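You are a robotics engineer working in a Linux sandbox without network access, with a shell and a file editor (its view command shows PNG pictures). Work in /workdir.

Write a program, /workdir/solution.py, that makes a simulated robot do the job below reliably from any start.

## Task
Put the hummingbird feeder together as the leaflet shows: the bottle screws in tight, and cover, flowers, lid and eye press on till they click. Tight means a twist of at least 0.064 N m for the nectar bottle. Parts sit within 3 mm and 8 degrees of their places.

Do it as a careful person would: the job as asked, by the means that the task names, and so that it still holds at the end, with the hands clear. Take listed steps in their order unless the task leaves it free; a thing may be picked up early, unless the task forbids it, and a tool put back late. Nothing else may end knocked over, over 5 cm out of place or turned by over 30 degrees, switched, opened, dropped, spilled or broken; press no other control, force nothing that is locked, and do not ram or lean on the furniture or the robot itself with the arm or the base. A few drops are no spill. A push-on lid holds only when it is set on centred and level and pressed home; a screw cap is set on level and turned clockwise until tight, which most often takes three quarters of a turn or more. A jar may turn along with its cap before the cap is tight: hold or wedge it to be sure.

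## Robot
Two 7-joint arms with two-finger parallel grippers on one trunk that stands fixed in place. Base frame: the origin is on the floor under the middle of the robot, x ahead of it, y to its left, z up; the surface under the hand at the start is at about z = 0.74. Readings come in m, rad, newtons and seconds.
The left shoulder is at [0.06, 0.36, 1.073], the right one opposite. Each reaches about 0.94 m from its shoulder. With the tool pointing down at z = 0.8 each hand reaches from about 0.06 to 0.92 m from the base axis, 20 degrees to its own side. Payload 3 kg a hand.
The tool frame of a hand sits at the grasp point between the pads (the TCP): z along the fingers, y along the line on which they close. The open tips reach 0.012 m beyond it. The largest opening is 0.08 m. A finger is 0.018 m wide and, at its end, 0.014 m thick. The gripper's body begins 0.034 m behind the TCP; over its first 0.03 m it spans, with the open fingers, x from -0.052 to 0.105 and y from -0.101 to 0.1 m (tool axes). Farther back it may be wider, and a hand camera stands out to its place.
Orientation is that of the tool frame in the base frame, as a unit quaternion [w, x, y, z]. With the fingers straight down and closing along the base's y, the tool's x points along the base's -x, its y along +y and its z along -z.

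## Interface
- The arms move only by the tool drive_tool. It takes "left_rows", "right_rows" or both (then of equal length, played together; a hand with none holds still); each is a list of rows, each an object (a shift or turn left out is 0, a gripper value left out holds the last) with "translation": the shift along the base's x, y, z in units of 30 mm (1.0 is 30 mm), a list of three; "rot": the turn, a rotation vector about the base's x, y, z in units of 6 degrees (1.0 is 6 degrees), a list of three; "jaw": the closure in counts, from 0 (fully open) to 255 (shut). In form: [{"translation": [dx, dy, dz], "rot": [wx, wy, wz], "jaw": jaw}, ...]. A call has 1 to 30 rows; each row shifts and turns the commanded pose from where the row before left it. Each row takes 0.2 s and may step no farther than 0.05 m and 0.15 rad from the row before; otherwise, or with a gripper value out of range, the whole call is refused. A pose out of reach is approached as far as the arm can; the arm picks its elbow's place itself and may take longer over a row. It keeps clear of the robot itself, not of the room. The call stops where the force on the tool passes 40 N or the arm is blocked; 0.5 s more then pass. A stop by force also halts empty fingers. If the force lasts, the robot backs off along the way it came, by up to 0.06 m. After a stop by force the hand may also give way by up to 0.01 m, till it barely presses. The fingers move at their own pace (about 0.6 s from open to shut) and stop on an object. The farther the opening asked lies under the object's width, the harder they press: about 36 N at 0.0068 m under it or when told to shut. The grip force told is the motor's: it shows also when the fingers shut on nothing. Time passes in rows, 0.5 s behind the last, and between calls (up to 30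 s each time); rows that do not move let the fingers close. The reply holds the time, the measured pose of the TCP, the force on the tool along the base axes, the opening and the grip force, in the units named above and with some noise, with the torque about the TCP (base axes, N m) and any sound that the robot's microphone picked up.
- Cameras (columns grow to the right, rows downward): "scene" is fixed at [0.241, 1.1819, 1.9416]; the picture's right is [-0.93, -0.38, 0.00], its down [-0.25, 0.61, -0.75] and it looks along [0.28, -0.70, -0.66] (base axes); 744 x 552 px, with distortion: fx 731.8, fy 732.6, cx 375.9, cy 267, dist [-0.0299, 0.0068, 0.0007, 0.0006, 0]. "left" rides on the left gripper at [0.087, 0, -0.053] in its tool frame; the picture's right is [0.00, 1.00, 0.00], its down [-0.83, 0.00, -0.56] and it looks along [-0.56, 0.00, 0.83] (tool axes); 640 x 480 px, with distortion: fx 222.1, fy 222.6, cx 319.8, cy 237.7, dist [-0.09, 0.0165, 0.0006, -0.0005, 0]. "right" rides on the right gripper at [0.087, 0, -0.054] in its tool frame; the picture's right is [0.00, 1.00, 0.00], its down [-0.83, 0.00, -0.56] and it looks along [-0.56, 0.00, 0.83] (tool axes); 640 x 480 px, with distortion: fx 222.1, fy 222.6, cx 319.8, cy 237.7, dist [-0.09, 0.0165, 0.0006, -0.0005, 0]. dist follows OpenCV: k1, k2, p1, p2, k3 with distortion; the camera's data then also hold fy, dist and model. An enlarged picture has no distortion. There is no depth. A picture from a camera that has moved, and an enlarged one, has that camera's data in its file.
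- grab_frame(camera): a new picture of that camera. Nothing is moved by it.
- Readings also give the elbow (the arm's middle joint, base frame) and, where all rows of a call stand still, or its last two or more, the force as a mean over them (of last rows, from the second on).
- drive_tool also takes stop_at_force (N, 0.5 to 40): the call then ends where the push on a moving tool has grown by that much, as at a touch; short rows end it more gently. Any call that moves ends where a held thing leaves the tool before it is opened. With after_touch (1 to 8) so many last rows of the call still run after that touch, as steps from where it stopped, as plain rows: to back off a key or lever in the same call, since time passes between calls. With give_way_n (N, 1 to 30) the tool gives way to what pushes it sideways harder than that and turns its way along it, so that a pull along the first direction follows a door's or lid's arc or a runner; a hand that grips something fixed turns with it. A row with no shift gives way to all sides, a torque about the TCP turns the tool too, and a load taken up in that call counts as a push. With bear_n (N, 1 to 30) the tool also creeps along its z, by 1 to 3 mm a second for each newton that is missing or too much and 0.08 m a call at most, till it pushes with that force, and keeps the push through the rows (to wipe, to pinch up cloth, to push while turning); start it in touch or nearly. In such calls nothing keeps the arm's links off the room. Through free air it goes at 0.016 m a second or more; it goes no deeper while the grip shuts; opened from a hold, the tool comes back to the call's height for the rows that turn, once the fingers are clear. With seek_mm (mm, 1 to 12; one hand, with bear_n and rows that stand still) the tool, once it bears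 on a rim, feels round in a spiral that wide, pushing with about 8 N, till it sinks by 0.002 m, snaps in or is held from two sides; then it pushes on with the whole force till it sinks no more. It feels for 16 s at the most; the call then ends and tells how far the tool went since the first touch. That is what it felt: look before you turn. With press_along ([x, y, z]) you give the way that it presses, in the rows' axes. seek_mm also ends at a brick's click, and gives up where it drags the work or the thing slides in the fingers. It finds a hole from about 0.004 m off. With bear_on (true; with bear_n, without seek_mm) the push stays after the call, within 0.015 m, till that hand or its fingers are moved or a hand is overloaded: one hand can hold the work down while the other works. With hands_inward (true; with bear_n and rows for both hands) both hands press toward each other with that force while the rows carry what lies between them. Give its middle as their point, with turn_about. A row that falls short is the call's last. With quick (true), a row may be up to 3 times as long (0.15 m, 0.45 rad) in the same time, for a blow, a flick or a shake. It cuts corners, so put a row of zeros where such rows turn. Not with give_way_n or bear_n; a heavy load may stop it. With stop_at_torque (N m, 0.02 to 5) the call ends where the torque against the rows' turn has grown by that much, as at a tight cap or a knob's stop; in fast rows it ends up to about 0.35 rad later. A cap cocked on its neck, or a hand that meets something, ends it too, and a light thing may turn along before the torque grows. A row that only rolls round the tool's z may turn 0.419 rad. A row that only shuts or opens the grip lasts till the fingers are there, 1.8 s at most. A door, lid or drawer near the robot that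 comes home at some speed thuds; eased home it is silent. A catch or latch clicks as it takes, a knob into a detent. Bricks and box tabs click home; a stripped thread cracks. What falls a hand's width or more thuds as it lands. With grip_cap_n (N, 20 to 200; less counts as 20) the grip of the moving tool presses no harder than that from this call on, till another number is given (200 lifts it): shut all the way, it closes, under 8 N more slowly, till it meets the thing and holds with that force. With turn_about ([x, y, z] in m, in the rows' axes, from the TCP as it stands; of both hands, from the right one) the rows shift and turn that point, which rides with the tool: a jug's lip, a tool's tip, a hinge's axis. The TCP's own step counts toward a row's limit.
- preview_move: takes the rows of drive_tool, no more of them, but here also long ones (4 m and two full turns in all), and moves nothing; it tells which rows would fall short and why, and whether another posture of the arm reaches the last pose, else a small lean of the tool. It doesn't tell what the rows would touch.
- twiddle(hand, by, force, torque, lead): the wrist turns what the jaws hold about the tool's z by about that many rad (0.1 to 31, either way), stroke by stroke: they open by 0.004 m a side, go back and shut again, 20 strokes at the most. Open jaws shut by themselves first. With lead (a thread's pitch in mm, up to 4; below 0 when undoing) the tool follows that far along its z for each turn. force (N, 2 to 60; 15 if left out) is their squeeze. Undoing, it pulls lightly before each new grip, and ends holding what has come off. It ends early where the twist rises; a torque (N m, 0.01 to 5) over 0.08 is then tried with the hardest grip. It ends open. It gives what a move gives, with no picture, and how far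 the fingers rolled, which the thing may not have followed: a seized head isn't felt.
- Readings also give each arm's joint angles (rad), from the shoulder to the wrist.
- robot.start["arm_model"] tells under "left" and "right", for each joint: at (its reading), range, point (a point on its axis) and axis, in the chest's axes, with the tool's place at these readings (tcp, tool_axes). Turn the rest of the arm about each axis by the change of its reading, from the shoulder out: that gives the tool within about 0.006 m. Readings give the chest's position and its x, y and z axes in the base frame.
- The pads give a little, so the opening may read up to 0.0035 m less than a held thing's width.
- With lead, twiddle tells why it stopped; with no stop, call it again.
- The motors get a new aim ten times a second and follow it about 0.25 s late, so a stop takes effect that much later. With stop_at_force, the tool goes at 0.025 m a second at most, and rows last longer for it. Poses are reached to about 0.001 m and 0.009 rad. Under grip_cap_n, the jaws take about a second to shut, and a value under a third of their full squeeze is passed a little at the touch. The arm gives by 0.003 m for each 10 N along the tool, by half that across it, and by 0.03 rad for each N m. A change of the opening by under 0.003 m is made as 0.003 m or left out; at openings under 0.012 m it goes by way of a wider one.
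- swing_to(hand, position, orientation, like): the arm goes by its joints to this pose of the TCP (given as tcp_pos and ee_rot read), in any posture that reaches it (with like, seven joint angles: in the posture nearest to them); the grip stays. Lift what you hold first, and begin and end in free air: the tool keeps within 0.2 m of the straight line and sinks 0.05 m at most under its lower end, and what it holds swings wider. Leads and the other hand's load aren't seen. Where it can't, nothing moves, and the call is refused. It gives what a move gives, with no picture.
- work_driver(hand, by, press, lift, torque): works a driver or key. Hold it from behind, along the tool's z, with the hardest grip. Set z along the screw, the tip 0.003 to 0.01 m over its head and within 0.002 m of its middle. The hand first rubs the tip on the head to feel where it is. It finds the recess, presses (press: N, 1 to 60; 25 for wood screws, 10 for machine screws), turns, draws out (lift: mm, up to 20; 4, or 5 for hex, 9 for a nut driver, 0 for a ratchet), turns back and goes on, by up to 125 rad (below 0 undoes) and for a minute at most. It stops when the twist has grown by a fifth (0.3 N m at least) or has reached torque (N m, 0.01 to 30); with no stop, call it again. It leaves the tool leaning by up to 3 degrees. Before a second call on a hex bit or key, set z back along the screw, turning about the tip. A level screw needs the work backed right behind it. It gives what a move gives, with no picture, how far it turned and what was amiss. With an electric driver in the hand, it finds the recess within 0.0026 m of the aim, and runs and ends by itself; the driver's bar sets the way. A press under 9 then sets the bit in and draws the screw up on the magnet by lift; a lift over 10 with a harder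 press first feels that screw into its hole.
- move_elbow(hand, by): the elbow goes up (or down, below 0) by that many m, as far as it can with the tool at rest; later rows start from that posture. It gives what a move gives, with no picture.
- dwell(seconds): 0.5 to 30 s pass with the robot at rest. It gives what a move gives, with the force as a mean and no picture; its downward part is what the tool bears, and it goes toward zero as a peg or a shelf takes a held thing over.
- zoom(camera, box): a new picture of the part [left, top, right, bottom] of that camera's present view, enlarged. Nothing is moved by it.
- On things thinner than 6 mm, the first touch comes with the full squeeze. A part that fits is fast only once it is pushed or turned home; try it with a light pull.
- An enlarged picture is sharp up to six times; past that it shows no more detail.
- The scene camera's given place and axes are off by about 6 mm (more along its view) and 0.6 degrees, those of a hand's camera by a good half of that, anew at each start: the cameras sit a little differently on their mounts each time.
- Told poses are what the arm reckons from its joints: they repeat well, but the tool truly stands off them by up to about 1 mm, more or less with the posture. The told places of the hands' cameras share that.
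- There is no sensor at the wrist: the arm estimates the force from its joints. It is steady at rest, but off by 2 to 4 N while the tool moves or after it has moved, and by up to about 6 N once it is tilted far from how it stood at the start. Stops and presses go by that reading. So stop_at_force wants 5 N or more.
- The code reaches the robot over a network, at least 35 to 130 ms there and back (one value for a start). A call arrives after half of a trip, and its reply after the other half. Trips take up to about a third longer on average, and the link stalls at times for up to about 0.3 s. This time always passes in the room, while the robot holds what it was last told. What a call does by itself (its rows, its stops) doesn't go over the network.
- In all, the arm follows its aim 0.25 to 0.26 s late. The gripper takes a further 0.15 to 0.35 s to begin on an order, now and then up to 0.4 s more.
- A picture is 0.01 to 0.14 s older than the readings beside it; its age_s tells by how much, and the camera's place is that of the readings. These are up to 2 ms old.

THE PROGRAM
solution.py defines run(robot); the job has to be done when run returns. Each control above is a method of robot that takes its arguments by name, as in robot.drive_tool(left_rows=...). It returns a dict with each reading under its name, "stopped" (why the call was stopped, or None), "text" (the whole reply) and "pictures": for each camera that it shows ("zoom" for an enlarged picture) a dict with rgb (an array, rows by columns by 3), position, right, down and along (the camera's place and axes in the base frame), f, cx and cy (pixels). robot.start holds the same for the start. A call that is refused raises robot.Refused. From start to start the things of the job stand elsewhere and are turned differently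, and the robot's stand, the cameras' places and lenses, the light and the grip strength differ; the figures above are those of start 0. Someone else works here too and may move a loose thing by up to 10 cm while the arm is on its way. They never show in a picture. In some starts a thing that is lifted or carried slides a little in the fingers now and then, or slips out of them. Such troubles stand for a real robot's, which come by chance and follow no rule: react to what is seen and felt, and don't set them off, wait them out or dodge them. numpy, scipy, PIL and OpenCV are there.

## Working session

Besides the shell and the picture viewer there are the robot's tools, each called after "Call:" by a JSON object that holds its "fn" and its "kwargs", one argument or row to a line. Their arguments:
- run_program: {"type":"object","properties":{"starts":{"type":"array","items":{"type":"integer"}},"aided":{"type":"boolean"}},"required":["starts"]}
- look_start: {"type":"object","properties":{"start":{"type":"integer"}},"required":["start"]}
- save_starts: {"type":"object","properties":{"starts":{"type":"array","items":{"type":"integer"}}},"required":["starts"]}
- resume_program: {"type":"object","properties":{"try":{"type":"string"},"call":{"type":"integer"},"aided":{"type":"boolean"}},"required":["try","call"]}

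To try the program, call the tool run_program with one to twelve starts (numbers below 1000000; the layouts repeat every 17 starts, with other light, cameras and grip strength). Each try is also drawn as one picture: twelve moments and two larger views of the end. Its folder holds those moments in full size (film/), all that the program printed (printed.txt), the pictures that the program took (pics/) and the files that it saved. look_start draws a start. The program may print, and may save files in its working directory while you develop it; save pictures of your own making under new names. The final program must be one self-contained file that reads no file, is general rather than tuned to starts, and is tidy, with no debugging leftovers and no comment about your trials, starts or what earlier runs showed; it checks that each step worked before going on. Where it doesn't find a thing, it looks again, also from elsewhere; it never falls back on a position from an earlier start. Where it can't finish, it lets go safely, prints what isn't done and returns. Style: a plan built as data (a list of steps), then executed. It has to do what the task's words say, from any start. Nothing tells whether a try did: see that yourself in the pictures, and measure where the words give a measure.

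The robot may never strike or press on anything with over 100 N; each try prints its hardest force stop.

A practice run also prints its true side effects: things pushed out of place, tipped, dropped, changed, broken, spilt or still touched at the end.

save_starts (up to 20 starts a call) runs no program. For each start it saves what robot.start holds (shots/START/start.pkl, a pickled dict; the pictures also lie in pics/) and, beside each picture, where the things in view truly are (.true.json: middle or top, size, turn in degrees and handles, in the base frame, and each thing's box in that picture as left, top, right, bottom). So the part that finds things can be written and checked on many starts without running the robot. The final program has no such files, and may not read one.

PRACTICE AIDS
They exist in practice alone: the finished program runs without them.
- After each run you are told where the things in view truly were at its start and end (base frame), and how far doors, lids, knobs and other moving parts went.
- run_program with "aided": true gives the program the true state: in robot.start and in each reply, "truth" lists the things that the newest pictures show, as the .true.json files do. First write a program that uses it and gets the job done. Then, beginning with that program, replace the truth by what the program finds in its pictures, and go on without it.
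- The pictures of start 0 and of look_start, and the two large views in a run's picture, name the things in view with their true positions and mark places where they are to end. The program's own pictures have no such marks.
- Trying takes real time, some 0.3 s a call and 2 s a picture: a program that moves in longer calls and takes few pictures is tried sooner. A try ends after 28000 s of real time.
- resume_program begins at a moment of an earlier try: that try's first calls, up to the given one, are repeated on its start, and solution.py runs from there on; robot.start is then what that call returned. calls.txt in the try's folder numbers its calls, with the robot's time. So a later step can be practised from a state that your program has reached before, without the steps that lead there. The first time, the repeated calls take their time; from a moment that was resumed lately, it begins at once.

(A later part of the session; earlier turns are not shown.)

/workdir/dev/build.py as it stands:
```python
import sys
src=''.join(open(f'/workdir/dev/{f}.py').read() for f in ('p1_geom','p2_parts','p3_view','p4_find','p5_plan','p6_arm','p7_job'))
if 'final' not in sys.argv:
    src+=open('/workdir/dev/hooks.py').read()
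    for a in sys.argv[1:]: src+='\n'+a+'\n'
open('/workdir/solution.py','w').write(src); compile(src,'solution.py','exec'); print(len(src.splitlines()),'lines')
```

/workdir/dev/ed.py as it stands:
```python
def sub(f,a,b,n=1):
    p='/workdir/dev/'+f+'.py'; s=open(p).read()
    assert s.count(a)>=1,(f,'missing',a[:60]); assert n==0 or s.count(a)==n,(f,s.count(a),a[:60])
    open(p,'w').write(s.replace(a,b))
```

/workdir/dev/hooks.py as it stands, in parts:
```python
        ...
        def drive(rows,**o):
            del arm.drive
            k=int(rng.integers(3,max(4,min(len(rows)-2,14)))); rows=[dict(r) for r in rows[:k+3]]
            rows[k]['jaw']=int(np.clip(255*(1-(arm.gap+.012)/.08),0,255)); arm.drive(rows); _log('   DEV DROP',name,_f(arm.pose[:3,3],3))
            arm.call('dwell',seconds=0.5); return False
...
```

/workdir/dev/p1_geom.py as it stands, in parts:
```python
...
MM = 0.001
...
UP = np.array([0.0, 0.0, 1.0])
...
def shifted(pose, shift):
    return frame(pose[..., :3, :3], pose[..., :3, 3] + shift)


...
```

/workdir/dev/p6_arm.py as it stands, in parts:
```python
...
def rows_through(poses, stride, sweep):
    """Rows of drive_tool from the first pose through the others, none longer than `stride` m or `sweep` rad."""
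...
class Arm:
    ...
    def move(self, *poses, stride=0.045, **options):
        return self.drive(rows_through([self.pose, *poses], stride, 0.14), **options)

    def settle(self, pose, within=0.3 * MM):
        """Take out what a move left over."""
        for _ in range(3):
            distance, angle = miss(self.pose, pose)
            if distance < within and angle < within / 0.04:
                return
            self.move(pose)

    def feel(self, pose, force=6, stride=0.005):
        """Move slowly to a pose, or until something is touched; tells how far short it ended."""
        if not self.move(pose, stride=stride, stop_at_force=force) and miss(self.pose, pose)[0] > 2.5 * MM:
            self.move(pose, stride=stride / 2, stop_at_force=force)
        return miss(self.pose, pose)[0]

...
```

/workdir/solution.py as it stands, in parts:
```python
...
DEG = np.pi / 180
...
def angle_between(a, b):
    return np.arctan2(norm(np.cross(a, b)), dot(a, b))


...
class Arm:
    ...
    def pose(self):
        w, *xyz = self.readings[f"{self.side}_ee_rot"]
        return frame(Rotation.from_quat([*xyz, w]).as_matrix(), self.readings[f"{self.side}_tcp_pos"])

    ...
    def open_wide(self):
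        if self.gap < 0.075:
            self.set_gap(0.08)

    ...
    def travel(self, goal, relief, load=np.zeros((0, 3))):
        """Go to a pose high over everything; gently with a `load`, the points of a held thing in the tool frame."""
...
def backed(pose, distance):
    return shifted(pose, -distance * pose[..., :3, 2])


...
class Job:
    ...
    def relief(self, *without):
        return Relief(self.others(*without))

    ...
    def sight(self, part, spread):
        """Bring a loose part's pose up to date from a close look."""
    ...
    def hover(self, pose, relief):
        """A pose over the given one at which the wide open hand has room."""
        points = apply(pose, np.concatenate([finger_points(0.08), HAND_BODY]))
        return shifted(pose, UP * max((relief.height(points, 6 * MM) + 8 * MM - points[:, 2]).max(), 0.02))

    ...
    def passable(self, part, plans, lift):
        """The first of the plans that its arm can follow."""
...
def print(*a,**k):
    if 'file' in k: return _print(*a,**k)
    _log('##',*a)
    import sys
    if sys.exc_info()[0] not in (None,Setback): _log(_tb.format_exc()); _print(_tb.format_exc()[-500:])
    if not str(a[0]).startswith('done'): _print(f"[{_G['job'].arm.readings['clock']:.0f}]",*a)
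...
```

Call:
{"fn": "run_program", "kwargs": {
  "starts": [68,85,34,51],
  "aided": true
}}

```text
start 68: the program ran to its end; ended at 79 s after 47 calls; force stops 0; side effects: none; picture: runs/037_start68/film.png
truly, at the start (base frame, m): feeder basin middle [0.74, 0.09, 0.754], turned -90.0 degrees; float valve middle [0.874, 0.33, 0.751], turned -119.0 degrees; feeder cover middle [0.736, 0.262, 0.757], turned -174.0 degrees; feeder flower middle [0.546, -0.083, 0.752], turned 72.0 degrees; feeder flower middle [0.769, -0.175, 0.752], turned 87.0 degrees; feeder flower middle [0.617, 0.002, 0.752], turned 42.0 degrees; feeder flower middle [0.869, -0.028, 0.752], turned 28.0 degrees; feeder flower middle [0.802, -0.207, 0.752], turned 61.0 degrees; nectar bottle middle [0.758, -0.346, 0.766], turned -48.0 degrees; bottle lid middle [0.57, 0.353, 0.751], turned 38.0 degrees; hanging eye middle [0.681, -0.05, 0.747], turned -111.0 degrees; parts board middle [0.651, -0.146, 0.751], turned -100.0 degrees; parts board middle [0.82, -0.125, 0.751], turned -90.0 degrees
truly, at the end (base frame, m): feeder basin middle [0.74, 0.09, 0.754], turned -90.0 degrees; float valve middle [0.874, 0.33, 0.751], turned -119.0 degrees; feeder cover middle [0.736, 0.262, 0.757], turned -174.0 degrees; feeder flower middle [0.546, -0.083, 0.752], turned 72.0 degrees; feeder flower middle [0.769, -0.175, 0.752], turned 87.0 degrees; feeder flower middle [0.617, 0.002, 0.752], turned 42.0 degrees; feeder flower middle [0.869, -0.028, 0.752], turned 28.0 degrees; feeder flower middle [0.802, -0.207, 0.752], turned 61.0 degrees; nectar bottle middle [0.758, -0.346, 0.766], turned -48.0 degrees; bottle lid middle [0.57, 0.353, 0.751], turned 38.0 degrees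; hanging eye middle [0.708, -0.034, 0.747], turned -112.0 degrees; parts board middle [0.651, -0.146, 0.751], turned -100.0 degrees; parts board middle [0.82, -0.125, 0.751], turned -90.0 degrees; leaflet middle [1.024, 0.0, 0.873], turned -94.0 degrees
[31] can take False (0.6821 -0.0507 0.7472) (-0.92 0.35 -0.17)
[78] can take True (0.7081 -0.0347 0.7471) (-0.90 0.38 -0.19)

start 85: the program ran to its end; ended at 137 s after 82 calls; force stops 0; side effects: none; picture: runs/037_start85/film.png
truly, at the start (base frame, m): feeder basin middle [0.74, 0.09, 0.754], turned -90.0 degrees; float valve middle [0.874, 0.33, 0.751], turned -119.0 degrees; feeder cover middle [0.736, 0.262, 0.757], turned -174.0 degrees; feeder flower middle [0.546, -0.083, 0.752], turned 72.0 degrees; feeder flower middle [0.769, -0.175, 0.752], turned 87.0 degrees; feeder flower middle [0.617, 0.002, 0.752], turned 42.0 degrees; feeder flower middle [0.869, -0.028, 0.752], turned 28.0 degrees; feeder flower middle [0.802, -0.207, 0.752], turned 61.0 degrees; nectar bottle middle [0.758, -0.346, 0.766], turned -48.0 degrees; bottle lid middle [0.57, 0.353, 0.751], turned 38.0 degrees; hanging eye middle [0.681, -0.05, 0.747], turned -111.0 degrees; parts board middle [0.651, -0.146, 0.751], turned -100.0 degrees; parts board middle [0.82, -0.125, 0.751], turned -90.0 degrees
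truly, at the end (base frame, m): feeder basin middle [0.74, 0.09, 0.754], turned -90.0 degrees; float valve middle [0.874, 0.33, 0.751], turned -119.0 degrees; feeder cover middle [0.736, 0.262, 0.757], turned -174.0 degrees; feeder flower middle [0.546, -0.083, 0.752], turned 72.0 degrees; feeder flower middle [0.769, -0.175, 0.752], turned 87.0 degrees; feeder flower middle [0.617, 0.002, 0.752], turned 42.0 degrees; feeder flower middle [0.869, -0.028, 0.752], turned 28.0 degrees; feeder flower middle [0.802, -0.207, 0.752], turned 61.0 degrees; nectar bottle middle [0.758, -0.346, 0.766], turned -48.0 degrees; bottle lid middle [0.57, 0.353, 0.751], turned 38.0 degrees; hanging eye middle [0.708, -0.034, 0.747], turned -111.0 degrees; parts board middle [0.651, -0.146, 0.751], turned -100.0 degrees; parts board middle [0.82, -0.125, 0.751], turned -90.0 degrees; leaflet middle [1.024, 0.0, 0.873], turned -94.0 degrees
[89] can take False (0.6818 -0.0507 0.7472) (-0.92 0.35 -0.18)
[137] can take True (0.7082 -0.0345 0.7470) (-0.91 0.37 -0.19)

start 34: the program ran to its end; ended at 78 s after 50 calls; force stops 1, the hardest at 40 N; side effects: none; picture: runs/037_start34/film.png
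truly, at the start (base frame, m): feeder basin middle [0.74, 0.09, 0.754], turned -90.0 degrees; float valve middle [0.874, 0.33, 0.751], turned -119.0 degrees; feeder cover middle [0.736, 0.262, 0.757], turned -174.0 degrees; feeder flower middle [0.546, -0.083, 0.752], turned 72.0 degrees; feeder flower middle [0.769, -0.175, 0.752], turned 87.0 degrees; feeder flower middle [0.617, 0.002, 0.752], turned 42.0 degrees; feeder flower middle [0.869, -0.028, 0.752], turned 28.0 degrees; feeder flower middle [0.802, -0.207, 0.752], turned 61.0 degrees; nectar bottle middle [0.758, -0.346, 0.766], turned -48.0 degrees; bottle lid middle [0.57, 0.353, 0.751], turned 38.0 degrees; hanging eye middle [0.681, -0.05, 0.747], turned -111.0 degrees; parts board middle [0.651, -0.146, 0.751], turned -100.0 degrees
truly, at the end (base frame, m): feeder basin middle [0.74, 0.09, 0.754], turned -90.0 degrees; float valve middle [0.874, 0.33, 0.751], turned -119.0 degrees; feeder cover middle [0.736, 0.262, 0.757], turned -174.0 degrees; feeder flower middle [0.546, -0.083, 0.752], turned 72.0 degrees; feeder flower middle [0.769, -0.175, 0.752], turned 87.0 degrees; feeder flower middle [0.617, 0.002, 0.752], turned 42.0 degrees; feeder flower middle [0.869, -0.028, 0.752], turned 28.0 degrees; feeder flower middle [0.802, -0.207, 0.752], turned 61.0 degrees; nectar bottle middle [0.758, -0.346, 0.766], turned -48.0 degrees; bottle lid middle [0.57, 0.353, 0.751], turned 38.0 degrees; hanging eye middle [0.713, -0.034, 0.747], turned -110.0 degrees; parts board middle [0.651, -0.146, 0.751], turned -100.0 degrees; parts board middle [0.82, -0.125, 0.751], turned -90.0 degrees; leaflet middle [1.024, 0.0, 0.873], turned -94.0 degrees
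[29] can take False (0.6812 -0.0514 0.7463) (-0.93 0.34 -0.18)
[78] can take True (0.7131 -0.0349 0.7467) (-0.92 0.35 -0.19)

start 51: the program ran to its end; ended at 76 s after 48 calls; force stops 0; side effects: none; picture: runs/037_start51/film.png
truly, at the start (base frame, m): feeder basin middle [0.74, 0.09, 0.754], turned -90.0 degrees; float valve middle [0.874, 0.33, 0.751], turned -119.0 degrees; feeder cover middle [0.736, 0.262, 0.757], turned -174.0 degrees; feeder flower middle [0.546, -0.083, 0.752], turned 72.0 degrees; feeder flower middle [0.769, -0.175, 0.752], turned 87.0 degrees; feeder flower middle [0.617, 0.002, 0.752], turned 42.0 degrees; feeder flower middle [0.869, -0.028, 0.752], turned 28.0 degrees; feeder flower middle [0.802, -0.207, 0.752], turned 61.0 degrees; nectar bottle middle [0.758, -0.346, 0.766], turned -48.0 degrees; bottle lid middle [0.57, 0.353, 0.751], turned 38.0 degrees; hanging eye middle [0.681, -0.05, 0.747], turned -111.0 degrees; parts board middle [0.651, -0.146, 0.751], turned -100.0 degrees; parts board middle [0.82, -0.125, 0.751], turned -90.0 degrees
truly, at the end (base frame, m): feeder basin middle [0.805, 0.093, 0.754], turned -89.0 degrees; float valve middle [0.874, 0.33, 0.751], turned -119.0 degrees; feeder cover middle [0.736, 0.262, 0.757], turned -174.0 degrees; feeder flower middle [0.546, -0.083, 0.752], turned 72.0 degrees; feeder flower middle [0.769, -0.175, 0.752], turned 87.0 degrees; feeder flower middle [0.617, 0.002, 0.752], turned 42.0 degrees; feeder flower middle [0.869, -0.028, 0.752], turned 28.0 degrees; feeder flower middle [0.802, -0.207, 0.752], turned 61.0 degrees; nectar bottle middle [0.758, -0.346, 0.766], turned -48.0 degrees; bottle lid middle [0.57, 0.353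, 0.751], turned 38.0 degrees; hanging eye middle [0.707, -0.034, 0.747], turned -111.0 degrees; parts board middle [0.651, -0.146, 0.751], turned -100.0 degrees; parts board middle [0.82, -0.125, 0.751], turned -90.0 degrees; leaflet middle [1.024, 0.0, 0.873], turned -94.0 degrees
[30] can take False (0.6820 -0.0507 0.7474) (-0.92 0.34 -0.18)
[76] can take True (0.7081 -0.0343 0.7476) (-0.91 0.36 -0.19)
```

```bash
cd /workdir; for s in 68 85 34 51; do echo == $s; grep -v "found\|calibrated\|survey\|locate" runs/037_start$s/log.txt | cut -c1-170; done
```

```text
== 68
[  31.2] ## can take False (0.6821 -0.0507 0.7472) (-0.92 0.35 -0.17)
[  31.2]    DRAG 12
[  31.2]    drag plan right shift (28.3 20.6 0.0) y (-0.95 0.31 0.00) z (0.00 0.00 -1.00) at (668.5 -39.2 760.2)
[  69.7]        (668.0 -39.3 772.1) F (0.7 1.0 0.3) gap 0.0  [[0.681, -0.05, 0.747]]
[  71.5]    ! drive_tool right the force on the tool changed by as much as w heard None p (0.6683 -0.0393 0.7612) F (1.3 1.2 -0.2) gap 0.0
[  71.5]        (668.3 -39.3 761.2) F (1.3 1.2 -0.2) gap 0.0 stopped in row 5 (right hand): the force on the tool changed [[0.681, -0.05, 0.747]]
[  73.0]    ! drive_tool right the force on the tool changed by as much as w heard None p (0.6679 -0.0394 0.7610) F (1.3 1.0 -0.8) gap 0.0
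[  73.0]        (667.9 -39.4 761.0) F (1.3 1.0 -0.8) gap 0.0 stopped in row 3 (right hand): the force on the tool changed [[0.682, -0.051, 0.747]]
[  73.0]    feel short=3.8 (-0.0 -0.1 3.8) F (1.3 1.0 -0.8)
[  75.4]        (696.2 -18.9 759.7) F (-1.9 -1.7 7.4) gap 0.0  [[0.709, -0.032, 0.747]]
[  78.5] ## can take True (0.7081 -0.0347 0.7471) (-0.90 0.38 -0.19)
== 85
[  29.9]    missing 1 ['hanging eye']
[  89.4]   truth [('(0.740 0.090 0.754)', 0)]
[  89.4] ## can take False (0.6818 -0.0507 0.7472) (-0.92 0.35 -0.18)
[  89.4]    DRAG 12
[  89.4]    drag plan right shift (28.3 20.6 0.0) y (-0.95 0.31 0.00) z (0.00 0.00 -1.00) at (668.2 -39.2 760.1)
[ 126.3]        (668.5 -39.6 772.1) F (0.2 1.0 0.0) gap 0.0  [[0.681, -0.05, 0.747]]
[ 127.1]        (667.9 -38.7 771.8) F (0.3 0.7 -0.5) gap 0.0  [[0.681, -0.05, 0.747]]
[ 127.9]        (667.4 -40.1 771.9) F (0.5 1.2 -0.6) gap 0.0  [[0.681, -0.05, 0.747]]
[ 128.6]        (668.0 -39.7 771.7) F (-0.1 0.8 -0.8) gap 0.0  [[0.681, -0.05, 0.747]]
[ 130.3]    ! drive_tool right the force on the tool changed by as much as w heard None p (0.6681 -0.0392 0.7613) F (-0.1 1.2 0.8) gap 0.0
[ 130.3]        (668.1 -39.2 761.3) F (-0.1 1.2 0.8) gap 0.0 stopped in row 5 (right hand): the force on the tool changed [[0.681, -0.05, 0.747]]
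[ 131.7]    ! drive_tool right the force on the tool changed by as much as w heard None p (0.6682 -0.0391 0.7613) F (-0.2 1.1 0.2) gap 0.0
[ 131.7]        (668.2 -39.1 761.3) F (-0.2 1.1 0.2) gap 0.0 stopped in row 3 (right hand): the force on the tool changed [[0.681, -0.05, 0.747]]
[ 131.7]    feel short=4.2 (0.4 0.3 4.2) F (-0.2 1.1 0.2)
[ 134.0]        (696.0 -18.5 759.5) F (-3.6 -3.0 7.0) gap 0.0  [[0.709, -0.032, 0.747]]
[ 136.6] ## can take True (0.7082 -0.0345 0.7470) (-0.91 0.37 -0.19)
== 34
[  29.4] ## can take False (0.6812 -0.0514 0.7463) (-0.93 0.34 -0.18)
[  29.4]    DRAG 12
[  29.4]    drag plan right shift (28.3 20.6 0.0) y (-0.95 0.31 0.00) z (0.00 0.00 -1.00) at (667.5 -40.1 759.3)
[  67.4]        (667.0 -40.1 771.0) F (-1.0 1.4 -0.7) gap 0.0  [[0.681, -0.05, 0.747]]
[  68.2]        (667.4 -38.9 770.9) F (-0.1 0.7 -1.6) gap 0.0  [[0.681, -0.05, 0.747]]
[  69.0]        (667.7 -38.8 772.2) F (-0.4 0.2 -1.7) gap 0.0  [[0.681, -0.05, 0.747]]
[  69.7]        (667.0 -40.1 771.0) F (-1.3 2.3 -1.0) gap 0.0  [[0.681, -0.05, 0.747]]
[  71.6]    ! drive_tool right the force on the tool changed by as much as w heard None p (0.6679 -0.0387 0.7603) F (-0.6 1.2 -2.0) gap 0.0
[  71.6]        (667.9 -38.7 760.3) F (-0.6 1.2 -2.0) gap 0.0 stopped in row 5 (right hand): the force on the tool changed [[0.682, -0.05, 0.747]]
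[  72.4]    ! drive_tool right the force on the tool passed its limit at 40  heard None p (0.6676 -0.0384 0.7615) F (-1.0 -0.1 -1.2) gap 0.0088
[  72.4]        (667.6 -38.4 761.5) F (-1.0 -0.1 -1.2) gap 0.0088 stopped in row 2 (right hand): the force on the tool passed  [[0.688, -0.051, 0.747]]
[  72.4]    feel short=5.3 (0.3 0.9 5.2) F (-1.0 -0.1 -1.2)
[  74.8]        (696.2 -18.2 758.1) F (-2.7 -1.8 5.8) gap 0.0  [[0.714, -0.033, 0.747]]
[  77.8] ## can take True (0.7131 -0.0349 0.7467) (-0.92 0.35 -0.19)
== 51
[  29.5] ## can take False (0.6820 -0.0507 0.7474) (-0.92 0.34 -0.18)
[  29.5]    DRAG 12
[  29.5]    drag plan right shift (28.3 20.6 0.0) y (-0.95 0.31 0.00) z (0.00 0.00 -1.00) at (668.4 -39.3 760.4)
[  67.6]        (668.5 -39.5 772.8) F (0.1 -2.3 0.0) gap 0.0  [[0.681, -0.05, 0.747]]
[  68.3]        (668.0 -39.9 772.7) F (0.1 -1.5 -0.3) gap 0.0  [[0.681, -0.05, 0.747]]
[  70.1]    ! drive_tool right the force on the tool changed by as much as w heard None p (0.6681 -0.0393 0.7613) F (1.3 -1.8 1.7) gap 0.0
[  70.1]        (668.1 -39.3 761.3) F (1.3 -1.8 1.7) gap 0.0 stopped in row 6 (right hand): the force on the tool changed [[0.681, -0.05, 0.747]]
[  71.5]    ! drive_tool right the force on the tool changed by as much as w heard None p (0.6684 -0.0393 0.7613) F (1.6 -2.0 1.4) gap 0.0
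[  71.5]        (668.4 -39.3 761.3) F (1.6 -2.0 1.4) gap 0.0 stopped in row 3 (right hand): the force on the tool changed [[0.682, -0.05, 0.747]]
[  71.5]    feel short=3.9 (0.3 0.2 3.9) F (1.6 -2.0 1.4)
[  73.8]        (695.8 -18.8 760.3) F (-2.5 -4.7 5.7) gap 0.0  [[0.709, -0.032, 0.747]]
[  76.4] ## can take True (0.7081 -0.0343 0.7476) (-0.91 0.36 -0.19)
```

```bash
cd /workdir/dev; cat > /tmp/e.py <<'EOF'
from ed import sub
sub('p7_job','''        arm.move(shifted(start, UP * 0.012), stride=0.02)
        arm.settle(shifted(start, UP * 0.012), 0.5 * MM)
        arm.feel(shifted(start, -UP * 3 * MM), stride=0.003)
        arm.move(shifted(arm.pose, (plan.put - plan.take)[:3, 3]), stride=0.004, bear_n=6, press_along=[0, 0, -1])
''','''        arm.move(shifted(start, UP * 0.015), stride=0.02)
        arm.settle(shifted(start, UP * 0.007), 0.7 * MM)
        arm.drive([{}] * 8 + rows_through([plan.take, plan.put], 0.004, 0.14), bear_n=6, press_along=[0, 0, -1])
''')
EOF
PYTHONPATH=. python /tmp/e.py; python build.py 'ONLYEYE[0]=1'
```

```text
2259 lines
```

Call:
{"fn": "run_program", "kwargs": {
  "starts": [68,85,34,51,17,0],
  "aided": true
}}

```text
start 68: the program ran to its end; ended at 95 s after 59 calls; force stops 0; side effects: none; picture: runs/038_start68/film.png
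truly, at the start (base frame, m): feeder basin middle [0.74, 0.09, 0.754], turned -90.0 degrees; float valve middle [0.874, 0.33, 0.751], turned -119.0 degrees; feeder cover middle [0.736, 0.262, 0.757], turned -174.0 degrees; feeder flower middle [0.546, -0.083, 0.752], turned 72.0 degrees; feeder flower middle [0.769, -0.175, 0.752], turned 87.0 degrees; feeder flower middle [0.617, 0.002, 0.752], turned 42.0 degrees; feeder flower middle [0.869, -0.028, 0.752], turned 28.0 degrees; feeder flower middle [0.802, -0.207, 0.752], turned 61.0 degrees; nectar bottle middle [0.758, -0.346, 0.766], turned -48.0 degrees; bottle lid middle [0.57, 0.353, 0.751], turned 38.0 degrees; hanging eye middle [0.681, -0.05, 0.747], turned -111.0 degrees; parts board middle [0.651, -0.146, 0.751], turned -100.0 degrees; parts board middle [0.82, -0.125, 0.751], turned -90.0 degrees
truly, at the end (base frame, m): feeder basin middle [0.74, 0.09, 0.754], turned -90.0 degrees; float valve middle [0.874, 0.33, 0.751], turned -119.0 degrees; feeder cover middle [0.736, 0.262, 0.757], turned -174.0 degrees; feeder flower middle [0.546, -0.083, 0.752], turned 72.0 degrees; feeder flower middle [0.769, -0.175, 0.752], turned 87.0 degrees; feeder flower middle [0.617, 0.002, 0.752], turned 42.0 degrees; feeder flower middle [0.869, -0.028, 0.752], turned 28.0 degrees; feeder flower middle [0.802, -0.207, 0.752], turned 61.0 degrees; nectar bottle middle [0.758, -0.346, 0.766], turned -48.0 degrees; bottle lid middle [0.57, 0.353, 0.751], turned 38.0 degrees; hanging eye middle [0.683, -0.014, 0.747], turned -112.0 degrees; parts board middle [0.651, -0.146, 0.751], turned -100.0 degrees; parts board middle [0.82, -0.125, 0.751], turned -90.0 degrees; leaflet middle [1.024, 0.0, 0.873], turned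 -94.0 degrees
[31] can take False (0.6792 -0.0551 0.7471) (-0.74 0.65 -0.18)
[78] can take False (0.6825 -0.0474 0.7466) (-0.91 0.37 -0.19)
[95] can take True (0.6832 -0.0149 0.7471) (-0.90 0.39 -0.19)

start 85: the program ran to its end; ended at 136 s after 80 calls; force stops 0; side effects: none; picture: runs/038_start85/film.png
truly, at the start (base frame, m): feeder basin middle [0.74, 0.09, 0.754], turned -90.0 degrees; float valve middle [0.874, 0.33, 0.751], turned -119.0 degrees; feeder cover middle [0.736, 0.262, 0.757], turned -174.0 degrees; feeder flower middle [0.546, -0.083, 0.752], turned 72.0 degrees; feeder flower middle [0.769, -0.175, 0.752], turned 87.0 degrees; feeder flower middle [0.617, 0.002, 0.752], turned 42.0 degrees; feeder flower middle [0.869, -0.028, 0.752], turned 28.0 degrees; feeder flower middle [0.802, -0.207, 0.752], turned 61.0 degrees; nectar bottle middle [0.758, -0.346, 0.766], turned -48.0 degrees; bottle lid middle [0.57, 0.353, 0.751], turned 38.0 degrees; hanging eye middle [0.681, -0.05, 0.747], turned -111.0 degrees; parts board middle [0.651, -0.146, 0.751], turned -100.0 degrees; parts board middle [0.82, -0.125, 0.751], turned -90.0 degrees
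truly, at the end (base frame, m): feeder basin middle [0.74, 0.09, 0.754], turned -90.0 degrees; float valve middle [0.874, 0.33, 0.751], turned -119.0 degrees; feeder cover middle [0.736, 0.262, 0.757], turned -174.0 degrees; feeder flower middle [0.546, -0.083, 0.752], turned 72.0 degrees; feeder flower middle [0.769, -0.175, 0.752], turned 87.0 degrees; feeder flower middle [0.617, 0.002, 0.752], turned 42.0 degrees; feeder flower middle [0.869, -0.028, 0.752], turned 28.0 degrees; feeder flower middle [0.802, -0.207, 0.752], turned 61.0 degrees; nectar bottle middle [0.758, -0.346, 0.766], turned -48.0 degrees; bottle lid middle [0.57, 0.353, 0.751], turned 38.0 degrees; hanging eye middle [0.709, -0.031, 0.747], turned -109.0 degrees; parts board middle [0.651, -0.146, 0.751], turned -100.0 degrees; parts board middle [0.82, -0.125, 0.751], turned -90.0 degrees; leaflet middle [1.024, 0.0, 0.873], turned -94.0 degrees
[90] can take False (0.6818 -0.0506 0.7466) (-0.92 0.35 -0.18)
[136] can take True (0.7095 -0.0310 0.7468) (-0.93 0.33 -0.19)

start 34: the program ran to its end; ended at 77 s after 48 calls; force stops 0; side effects: none; picture: runs/038_start34/film.png
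truly, at the start (base frame, m): feeder basin middle [0.74, 0.09, 0.754], turned -90.0 degrees; float valve middle [0.874, 0.33, 0.751], turned -119.0 degrees; feeder cover middle [0.736, 0.262, 0.757], turned -174.0 degrees; feeder flower middle [0.546, -0.083, 0.752], turned 72.0 degrees; feeder flower middle [0.769, -0.175, 0.752], turned 87.0 degrees; feeder flower middle [0.617, 0.002, 0.752], turned 42.0 degrees; feeder flower middle [0.869, -0.028, 0.752], turned 28.0 degrees; feeder flower middle [0.802, -0.207, 0.752], turned 61.0 degrees; nectar bottle middle [0.758, -0.346, 0.766], turned -48.0 degrees; bottle lid middle [0.57, 0.353, 0.751], turned 38.0 degrees; hanging eye middle [0.681, -0.05, 0.747], turned -111.0 degrees; parts board middle [0.651, -0.146, 0.751], turned -100.0 degrees
truly, at the end (base frame, m): feeder basin middle [0.74, 0.09, 0.754], turned -90.0 degrees; float valve middle [0.874, 0.33, 0.751], turned -119.0 degrees; feeder cover middle [0.736, 0.262, 0.757], turned -174.0 degrees; feeder flower middle [0.546, -0.083, 0.752], turned 72.0 degrees; feeder flower middle [0.769, -0.175, 0.752], turned 87.0 degrees; feeder flower middle [0.617, 0.002, 0.752], turned 42.0 degrees; feeder flower middle [0.869, -0.028, 0.752], turned 28.0 degrees; feeder flower middle [0.802, -0.207, 0.752], turned 61.0 degrees; nectar bottle middle [0.758, -0.346, 0.766], turned -48.0 degrees; bottle lid middle [0.57, 0.353, 0.751], turned 38.0 degrees; hanging eye middle [0.708, -0.033, 0.747], turned -112.0 degrees; parts board middle [0.651, -0.146, 0.751], turned -100.0 degrees; parts board middle [0.82, -0.125, 0.751], turned -90.0 degrees; leaflet middle [1.024, 0.0, 0.873], turned -94.0 degrees
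[30] can take False (0.6809 -0.0517 0.7467) (-0.92 0.35 -0.19)
[77] can take True (0.7082 -0.0332 0.7465) (-0.91 0.37 -0.19)

start 51: the program ran to its end; ended at 70 s after 48 calls; force stops 0; side effects: none; picture: runs/038_start51/film.png
truly, at the start (base frame, m): feeder basin middle [0.74, 0.09, 0.754], turned -90.0 degrees; float valve middle [0.874, 0.33, 0.751], turned -119.0 degrees; feeder cover middle [0.736, 0.262, 0.757], turned -174.0 degrees; feeder flower middle [0.546, -0.083, 0.752], turned 72.0 degrees; feeder flower middle [0.769, -0.175, 0.752], turned 87.0 degrees; feeder flower middle [0.617, 0.002, 0.752], turned 42.0 degrees; feeder flower middle [0.869, -0.028, 0.752], turned 28.0 degrees; feeder flower middle [0.802, -0.207, 0.752], turned 61.0 degrees; nectar bottle middle [0.758, -0.346, 0.766], turned -48.0 degrees; bottle lid middle [0.57, 0.353, 0.751], turned 38.0 degrees; hanging eye middle [0.681, -0.05, 0.747], turned -111.0 degrees; parts board middle [0.651, -0.146, 0.751], turned -100.0 degrees; parts board middle [0.82, -0.125, 0.751], turned -90.0 degrees
truly, at the end (base frame, m): feeder basin middle [0.74, 0.09, 0.754], turned -90.0 degrees; float valve middle [0.874, 0.33, 0.751], turned -119.0 degrees; feeder cover middle [0.736, 0.262, 0.757], turned -174.0 degrees; feeder flower middle [0.546, -0.083, 0.752], turned 72.0 degrees; feeder flower middle [0.769, -0.175, 0.752], turned 87.0 degrees; feeder flower middle [0.617, 0.002, 0.752], turned 42.0 degrees; feeder flower middle [0.869, -0.028, 0.752], turned 28.0 degrees; feeder flower middle [0.802, -0.207, 0.752], turned 61.0 degrees; nectar bottle middle [0.758, -0.346, 0.766], turned -48.0 degrees; bottle lid middle [0.57, 0.353,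 0.751], turned 38.0 degrees; hanging eye middle [0.707, -0.032, 0.747], turned -111.0 degrees; parts board middle [0.651, -0.146, 0.751], turned -100.0 degrees; parts board middle [0.82, -0.125, 0.751], turned -90.0 degrees; leaflet middle [1.024, 0.0, 0.873], turned -94.0 degrees
[29] can take False (0.6817 -0.0503 0.7472) (-0.92 0.34 -0.18)
[70] can take True (0.7083 -0.0327 0.7476) (-0.91 0.36 -0.18)

start 17: the program ran to its end; ended at 88 s after 59 calls; force stops 0; side effects: none; picture: runs/038_start17/film.png
truly, at the start (base frame, m): feeder basin middle [0.74, 0.09, 0.754], turned -90.0 degrees; float valve middle [0.874, 0.33, 0.751], turned -119.0 degrees; feeder cover middle [0.736, 0.262, 0.757], turned -174.0 degrees; feeder flower middle [0.546, -0.083, 0.752], turned 72.0 degrees; feeder flower middle [0.769, -0.175, 0.752], turned 87.0 degrees; feeder flower middle [0.617, 0.002, 0.752], turned 42.0 degrees; feeder flower middle [0.869, -0.028, 0.752], turned 28.0 degrees; feeder flower middle [0.802, -0.207, 0.752], turned 61.0 degrees; nectar bottle middle [0.758, -0.346, 0.766], turned -48.0 degrees; bottle lid middle [0.57, 0.353, 0.751], turned 38.0 degrees; hanging eye middle [0.681, -0.05, 0.747], turned -111.0 degrees; parts board middle [0.651, -0.146, 0.751], turned -100.0 degrees
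truly, at the end (base frame, m): feeder basin middle [0.74, 0.09, 0.754], turned -90.0 degrees; float valve middle [0.874, 0.33, 0.751], turned -119.0 degrees; feeder cover middle [0.736, 0.262, 0.757], turned -174.0 degrees; feeder flower middle [0.546, -0.083, 0.752], turned 72.0 degrees; feeder flower middle [0.769, -0.175, 0.752], turned 87.0 degrees; feeder flower middle [0.617, 0.002, 0.752], turned 42.0 degrees; feeder flower middle [0.869, -0.028, 0.752], turned 28.0 degrees; feeder flower middle [0.802, -0.207, 0.752], turned 61.0 degrees; nectar bottle middle [0.758, -0.346, 0.766], turned -48.0 degrees; bottle lid middle [0.57, 0.353, 0.751], turned 38.0 degrees; hanging eye middle [0.684, -0.015, 0.747], turned -112.0 degrees; parts board middle [0.651, -0.146, 0.751], turned -100.0 degrees; parts board middle [0.82, -0.125, 0.751], turned -90.0 degrees; leaflet middle [1.024, 0.0, 0.873], turned -94.0 degrees
[30] can take False (0.6792 -0.0553 0.7471) (-0.73 0.65 -0.18)
[71] can take False (0.6829 -0.0483 0.7468) (-0.92 0.35 -0.14)
[88] can take True (0.6837 -0.0156 0.7469) (-0.91 0.38 -0.19)

start 0: the program ran to its end; ended at 76 s after 46 calls; force stops 0; side effects: none; picture: runs/038_start0/film.png
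truly, at the start (base frame, m): feeder basin middle [0.74, 0.09, 0.754], turned -90.0 degrees; float valve middle [0.874, 0.33, 0.751], turned -119.0 degrees; feeder cover middle [0.736, 0.262, 0.757], turned -174.0 degrees; feeder flower middle [0.546, -0.083, 0.752], turned 72.0 degrees; feeder flower middle [0.769, -0.175, 0.752], turned 87.0 degrees; feeder flower middle [0.617, 0.002, 0.752], turned 42.0 degrees; feeder flower middle [0.869, -0.028, 0.752], turned 28.0 degrees; feeder flower middle [0.802, -0.207, 0.752], turned 61.0 degrees; nectar bottle middle [0.758, -0.346, 0.766], turned -48.0 degrees; bottle lid middle [0.57, 0.353, 0.751], turned 38.0 degrees; hanging eye middle [0.681, -0.05, 0.747], turned -111.0 degrees; parts board middle [0.651, -0.146, 0.751], turned -100.0 degrees; parts board middle [0.82, -0.125, 0.751], turned -90.0 degrees
truly, at the end (base frame, m): feeder basin middle [0.74, 0.09, 0.754], turned -90.0 degrees; float valve middle [0.874, 0.33, 0.751], turned -119.0 degrees; feeder cover middle [0.736, 0.262, 0.757], turned -174.0 degrees; feeder flower middle [0.546, -0.083, 0.752], turned 72.0 degrees; feeder flower middle [0.769, -0.175, 0.752], turned 87.0 degrees; feeder flower middle [0.617, 0.002, 0.752], turned 42.0 degrees; feeder flower middle [0.869, -0.028, 0.752], turned 28.0 degrees; feeder flower middle [0.802, -0.207, 0.752], turned 61.0 degrees; nectar bottle middle [0.758, -0.346, 0.766], turned -48.0 degrees; bottle lid middle [0.57, 0.353, 0.751], turned 38.0 degrees; hanging eye middle [0.708, -0.032, 0.747], turned -111.0 degrees; parts board middle [0.651, -0.146, 0.751], turned -100.0 degrees; parts board middle [0.82, -0.125, 0.751], turned -90.0 degrees; leaflet middle [1.024, 0.0, 0.873], turned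 -94.0 degrees
[30] can take False (0.6820 -0.0505 0.7474) (-0.90 0.36 -0.23)
[76] can take True (0.7088 -0.0321 0.7472) (-0.91 0.36 -0.19)
```

```bash
cd /workdir; for s in 68 85 34 51 17 0; do echo == $s; grep -v "found\|calibrated\|survey\|locate\|DRAG" runs/038_start$s/log.txt | cut -c1-150; done
```

```text
== 68
[  31.0] ## can take False (0.6792 -0.0551 0.7471) (-0.74 0.65 -0.18)
[  31.0]    drag plan right shift (20.6 28.3 0.0) y (-0.95 0.31 0.00) z (0.00 0.00 -1.00) at (668.7 -38.4 760.0)
[  70.0]        (670.1 -34.9 766.4) F (0.3 0.2 -0.6) gap 0.0  [[0.681, -0.05, 0.747]]
[  70.8]        (671.2 -34.0 766.7) F (0.3 0.4 -0.6) gap 0.0  [[0.681, -0.05, 0.747]]
[  74.8]        (692.0 -7.0 752.4) F (-2.4 -4.3 6.0) gap 0.0  [[0.682, -0.047, 0.747]]
[  77.7] ## can take False (0.6825 -0.0474 0.7466) (-0.91 0.37 -0.19)
[  77.7]    drag plan right shift (0.0 35.0 0.0) y (-0.95 0.31 0.00) z (0.00 0.00 -1.00) at (669.0 -35.5 759.5)
[  85.7]        (669.1 -35.7 774.6) F (-0.3 -0.2 -0.4) gap 0.0  [[0.682, -0.047, 0.747]]
[  86.6]        (669.3 -35.9 767.1) F (0.3 -0.3 0.4) gap 0.0  [[0.682, -0.047, 0.747]]
[  87.4]        (669.3 -36.3 765.7) F (0.6 -0.2 0.2) gap 0.0  [[0.682, -0.047, 0.747]]
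[  88.2]        (668.8 -34.9 766.8) F (1.0 -0.4 0.4) gap 0.0  [[0.682, -0.047, 0.747]]
[  88.2]    settle left (-0.2 0.9 0.3) 0.37
[  92.2]        (669.6 -0.8 759.6) F (0.2 -3.2 6.5) gap 0.0  [[0.684, -0.013, 0.747]]
[  95.0] ## can take True (0.6832 -0.0149 0.7471) (-0.90 0.39 -0.19)
== 85
[  30.3]    missing 1 ['hanging eye']
[  90.5]   truth [('(0.740 0.090 0.754)', 0)]
[  90.5] ## can take False (0.6818 -0.0506 0.7466) (-0.92 0.35 -0.18)
[  90.5]    drag plan right shift (28.3 20.6 0.0) y (-0.95 0.31 0.00) z (0.00 0.00 -1.00) at (668.2 -39.0 759.6)
[ 127.5]        (667.5 -40.5 767.1) F (-1.1 0.2 0.4) gap 0.0  [[0.681, -0.05, 0.747]]
[ 128.4]        (667.2 -39.5 765.4) F (-0.3 0.3 -0.3) gap 0.0  [[0.681, -0.05, 0.747]]
[ 129.1]        (667.7 -39.3 767.0) F (-0.6 0.5 -0.5) gap 0.0  [[0.681, -0.05, 0.747]]
[ 133.1]        (695.6 -19.5 760.8) F (-3.5 -2.2 7.0) gap 0.0  [[0.709, -0.031, 0.747]]
[ 135.6] ## can take True (0.7095 -0.0310 0.7468) (-0.93 0.33 -0.19)
== 34
[  29.7] ## can take False (0.6809 -0.0517 0.7467) (-0.92 0.35 -0.19)
[  29.7]    drag plan right shift (28.3 20.6 0.0) y (-0.95 0.31 0.00) z (0.00 0.00 -1.00) at (667.3 -40.1 759.6)
[  67.8]        (667.8 -39.3 774.2) F (-0.9 0.8 -0.2) gap 0.0  [[0.681, -0.05, 0.747]]
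[  68.5]        (667.0 -38.1 767.2) F (-1.3 0.8 -0.3) gap 0.0  [[0.681, -0.05, 0.747]]
[  69.3]        (667.8 -39.6 765.9) F (0.1 -0.2 -2.0) gap 0.0  [[0.681, -0.05, 0.747]]
[  70.0]        (667.0 -38.6 766.5) F (-1.2 0.6 -1.1) gap 0.0  [[0.681, -0.05, 0.747]]
[  74.0]        (695.3 -18.9 759.1) F (-5.0 -1.4 6.9) gap 0.0  [[0.709, -0.031, 0.747]]
[  76.6] ## can take True (0.7082 -0.0332 0.7465) (-0.91 0.37 -0.19)
== 51
[  29.1] ## can take False (0.6817 -0.0503 0.7472) (-0.92 0.34 -0.18)
[  29.1]    drag plan right shift (28.3 20.6 0.0) y (-0.95 0.31 0.00) z (0.00 0.00 -1.00) at (668.1 -38.9 760.2)
[  61.8]        (667.3 -39.8 766.8) F (1.0 0.6 1.9) gap 0.0  [[0.681, -0.05, 0.747]]
[  62.5]        (668.8 -39.7 766.9) F (-0.1 1.2 1.4) gap 0.0  [[0.681, -0.05, 0.747]]
[  63.3]        (667.7 -39.1 766.8) F (-0.2 0.7 0.1) gap 0.0  [[0.681, -0.05, 0.747]]
[  67.3]        (695.9 -18.0 760.0) F (-3.2 -2.3 6.0) gap 0.0  [[0.709, -0.03, 0.747]]
[  69.8] ## can take True (0.7083 -0.0327 0.7476) (-0.91 0.36 -0.18)
== 17
[  29.9] ## can take False (0.6792 -0.0553 0.7471) (-0.73 0.65 -0.18)
[  29.9]    drag plan right shift (20.6 28.3 0.0) y (-0.95 0.31 0.00) z (0.00 0.00 -1.00) at (668.7 -38.6 760.1)
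[  62.8]        (670.5 -33.9 766.0) F (0.6 1.2 -0.7) gap 0.0  [[0.681, -0.05, 0.747]]
[  63.6]        (671.3 -33.4 767.8) F (0.6 1.8 -1.1) gap 0.0  [[0.681, -0.05, 0.747]]
[  64.4]        (671.1 -34.3 766.7) F (1.1 1.2 -1.3) gap 0.0  [[0.681, -0.05, 0.747]]
[  68.3]        (691.5 -7.7 752.4) F (-3.6 -6.3 6.7) gap 0.0  [[0.682, -0.048, 0.747]]
[  70.9] ## can take False (0.6829 -0.0483 0.7468) (-0.92 0.35 -0.14)
[  70.9]    drag plan right shift (0.0 35.0 0.0) y (-0.95 0.31 0.00) z (0.00 0.00 -1.00) at (669.2 -36.7 760.4)
[  79.7]        (669.3 -37.0 774.6) F (0.6 0.7 0.5) gap 0.0  [[0.682, -0.048, 0.747]]
[  80.5]        (669.0 -37.0 768.0) F (1.3 1.6 0.9) gap 0.0  [[0.682, -0.048, 0.747]]
[  81.2]        (668.3 -36.4 767.4) F (1.2 0.7 0.4) gap 0.0  [[0.682, -0.048, 0.747]]
[  85.2]        (669.6 -0.5 759.4) F (1.0 1.0 6.7) gap 0.0  [[0.685, -0.014, 0.747]]
[  87.8] ## can take True (0.6837 -0.0156 0.7469) (-0.91 0.38 -0.19)
== 0
[  29.9] ## can take False (0.6820 -0.0505 0.7474) (-0.90 0.36 -0.23)
[  29.9]    drag plan right shift (28.3 20.6 0.0) y (-0.95 0.31 0.00) z (0.00 0.00 -1.00) at (668.7 -38.7 759.5)
[  68.2]        (668.7 -39.3 774.5) F (-1.0 -0.5 -0.1) gap 0.0  [[0.681, -0.05, 0.747]]
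[  69.0]        (668.3 -39.3 766.4) F (-0.4 -1.1 -1.0) gap 0.0  [[0.681, -0.05, 0.747]]
[  72.9]        (695.8 -18.0 760.0) F (-0.5 -1.0 4.0) gap 0.0  [[0.709, -0.03, 0.747]]
[  75.5] ## can take True (0.7088 -0.0321 0.7472) (-0.91 0.36 -0.19)
```

```bash
cd /workdir/dev; cat > /tmp/e.py <<'EOF'
from ed import sub
sub('p7_job','''        plan, arm, before = self.passable(part, plans, 0.0), self.arm, part.middle
        arm.open_wide()
        arm.travel(self.hover(backed(plan.take, 0.025), self.relief()), self.relief())
        self.sight(part, 6 * MM)
        start = shifted(plan.take, (part.middle - before) * [1, 1, 0])
''','''        plan = self.passable(part, plans, 0.0)
        arm, assumed = self.arm, replace(part)
        arm.open_wide()
        arm.travel(self.hover(backed(plan.take, 0.025), self.relief()), self.relief())
        self.sight(part, 6 * MM)
        if angle_between(part.pose[:3, 2], assumed.pose[:3, 2]) > 9 * DEG:
            return
        start = shifted(plan.take, (part.middle - assumed.middle) * [1, 1, 0])
''')
sub('p7_job','''        """Slide a part that the fingers cannot take to where they can."""''',
'''        """Slide a part that the fingers cannot take to where they can, unless it lies otherwise than assumed."""''')
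EOF
PYTHONPATH=. python /tmp/e.py; python build.py final; cd ..; awk 'length>120{print FILENAME":"FNR": "length}' solution.py; python -m pyflakes solution.py 2>&1 | head; python - <<'EOF'
import ast,re
src=open('/workdir/solution.py').read()
t=ast.parse(src)
names=[]
for n in ast.walk(t):
    if isinstance(n,(ast.FunctionDef,ast.ClassDef)): names.append(n.name)
for n in t.body:
    if isinstance(n,ast.Assign):
        for x in ast.walk(n.targets[0]):
            if isinstance(x,ast.Name): names.append(x.id)
print([n for n in set(names) if len(re.findall(r'\b'+n+r'\b',src))<2])
# unused locals / params
for f in ast.walk(t):
    if isinstance(f,ast.FunctionDef):
        st={n.id for n in ast.walk(f) if isinstance(n,ast.Name) and isinstance(n.ctx,ast.Store)}|{a.arg for a in f.args.args}
        ld={n.id for n in ast.walk(f) if isinstance(n,ast.Name) and isinstance(n.ctx,ast.Load)}
        u=st-ld-{'_','self'}
        if u: print(f.name,u)
attrs={n.attr for n in ast.walk(t) if isinstance(n,ast.Attribute) and isinstance(n.ctx,ast.Store)}
lds={n.attr for n in ast.walk(t) if isinstance(n,ast.Attribute) and isinstance(n.ctx,ast.Load)}
print(attrs-lds)
EOF
grep -n "#" solution.py | grep -v -- "----"
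```

```text
2090 lines
solution.py:810: 121
solution.py:886: 125
solution.py:889: 124
solution.py:1031: 126
solution.py:1033: 121
solution.py:1039: 124
solution.py:1056: 121
solution.py:1066: 153
solution.py:1127: 122
solution.py:1139: 123
solution.py:1262: 122
solution.py:1472: 122
solution.py:2044: 122
solution.py:2054: 122
python3.13: No module named pyflakes
[]
outline {'eye', 'most'}
stand_basin {'step'}
set()
15:DOWN = np.diag([-1.0, 1.0, -1.0])  # fingers down, closing along y, camera towards the robot
367:CONTRAST = 4.0  # of an edge that is as likely real as not, in per cent for each pixel
585:LIKELY, SURE = 0.45, 0.55  # shares of a thing's outline that have to lie on edges of the picture
981:WORKING_RANGE = 0.742  # how far from its shoulder, seen from above, a hand can work pointing straight down
983:PLAY = 5 * MM  # by so much the fingers open at least beyond a thing's width
1030:        spare = self.spare - 0.012 * norm(self.lean)  # a leaning tool needs more of it for small corrections
1263:    if thing.kind is EYE:  # pressed on its ring it cannot roll
1290:STIFFNESS = 1600  # N for each metre that the arm is told to go on against a hard stop
2023:        off -= ray * min(off[2], 0) / ray[2]  # it cannot be under its seat: one picture tells depth poorly
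```

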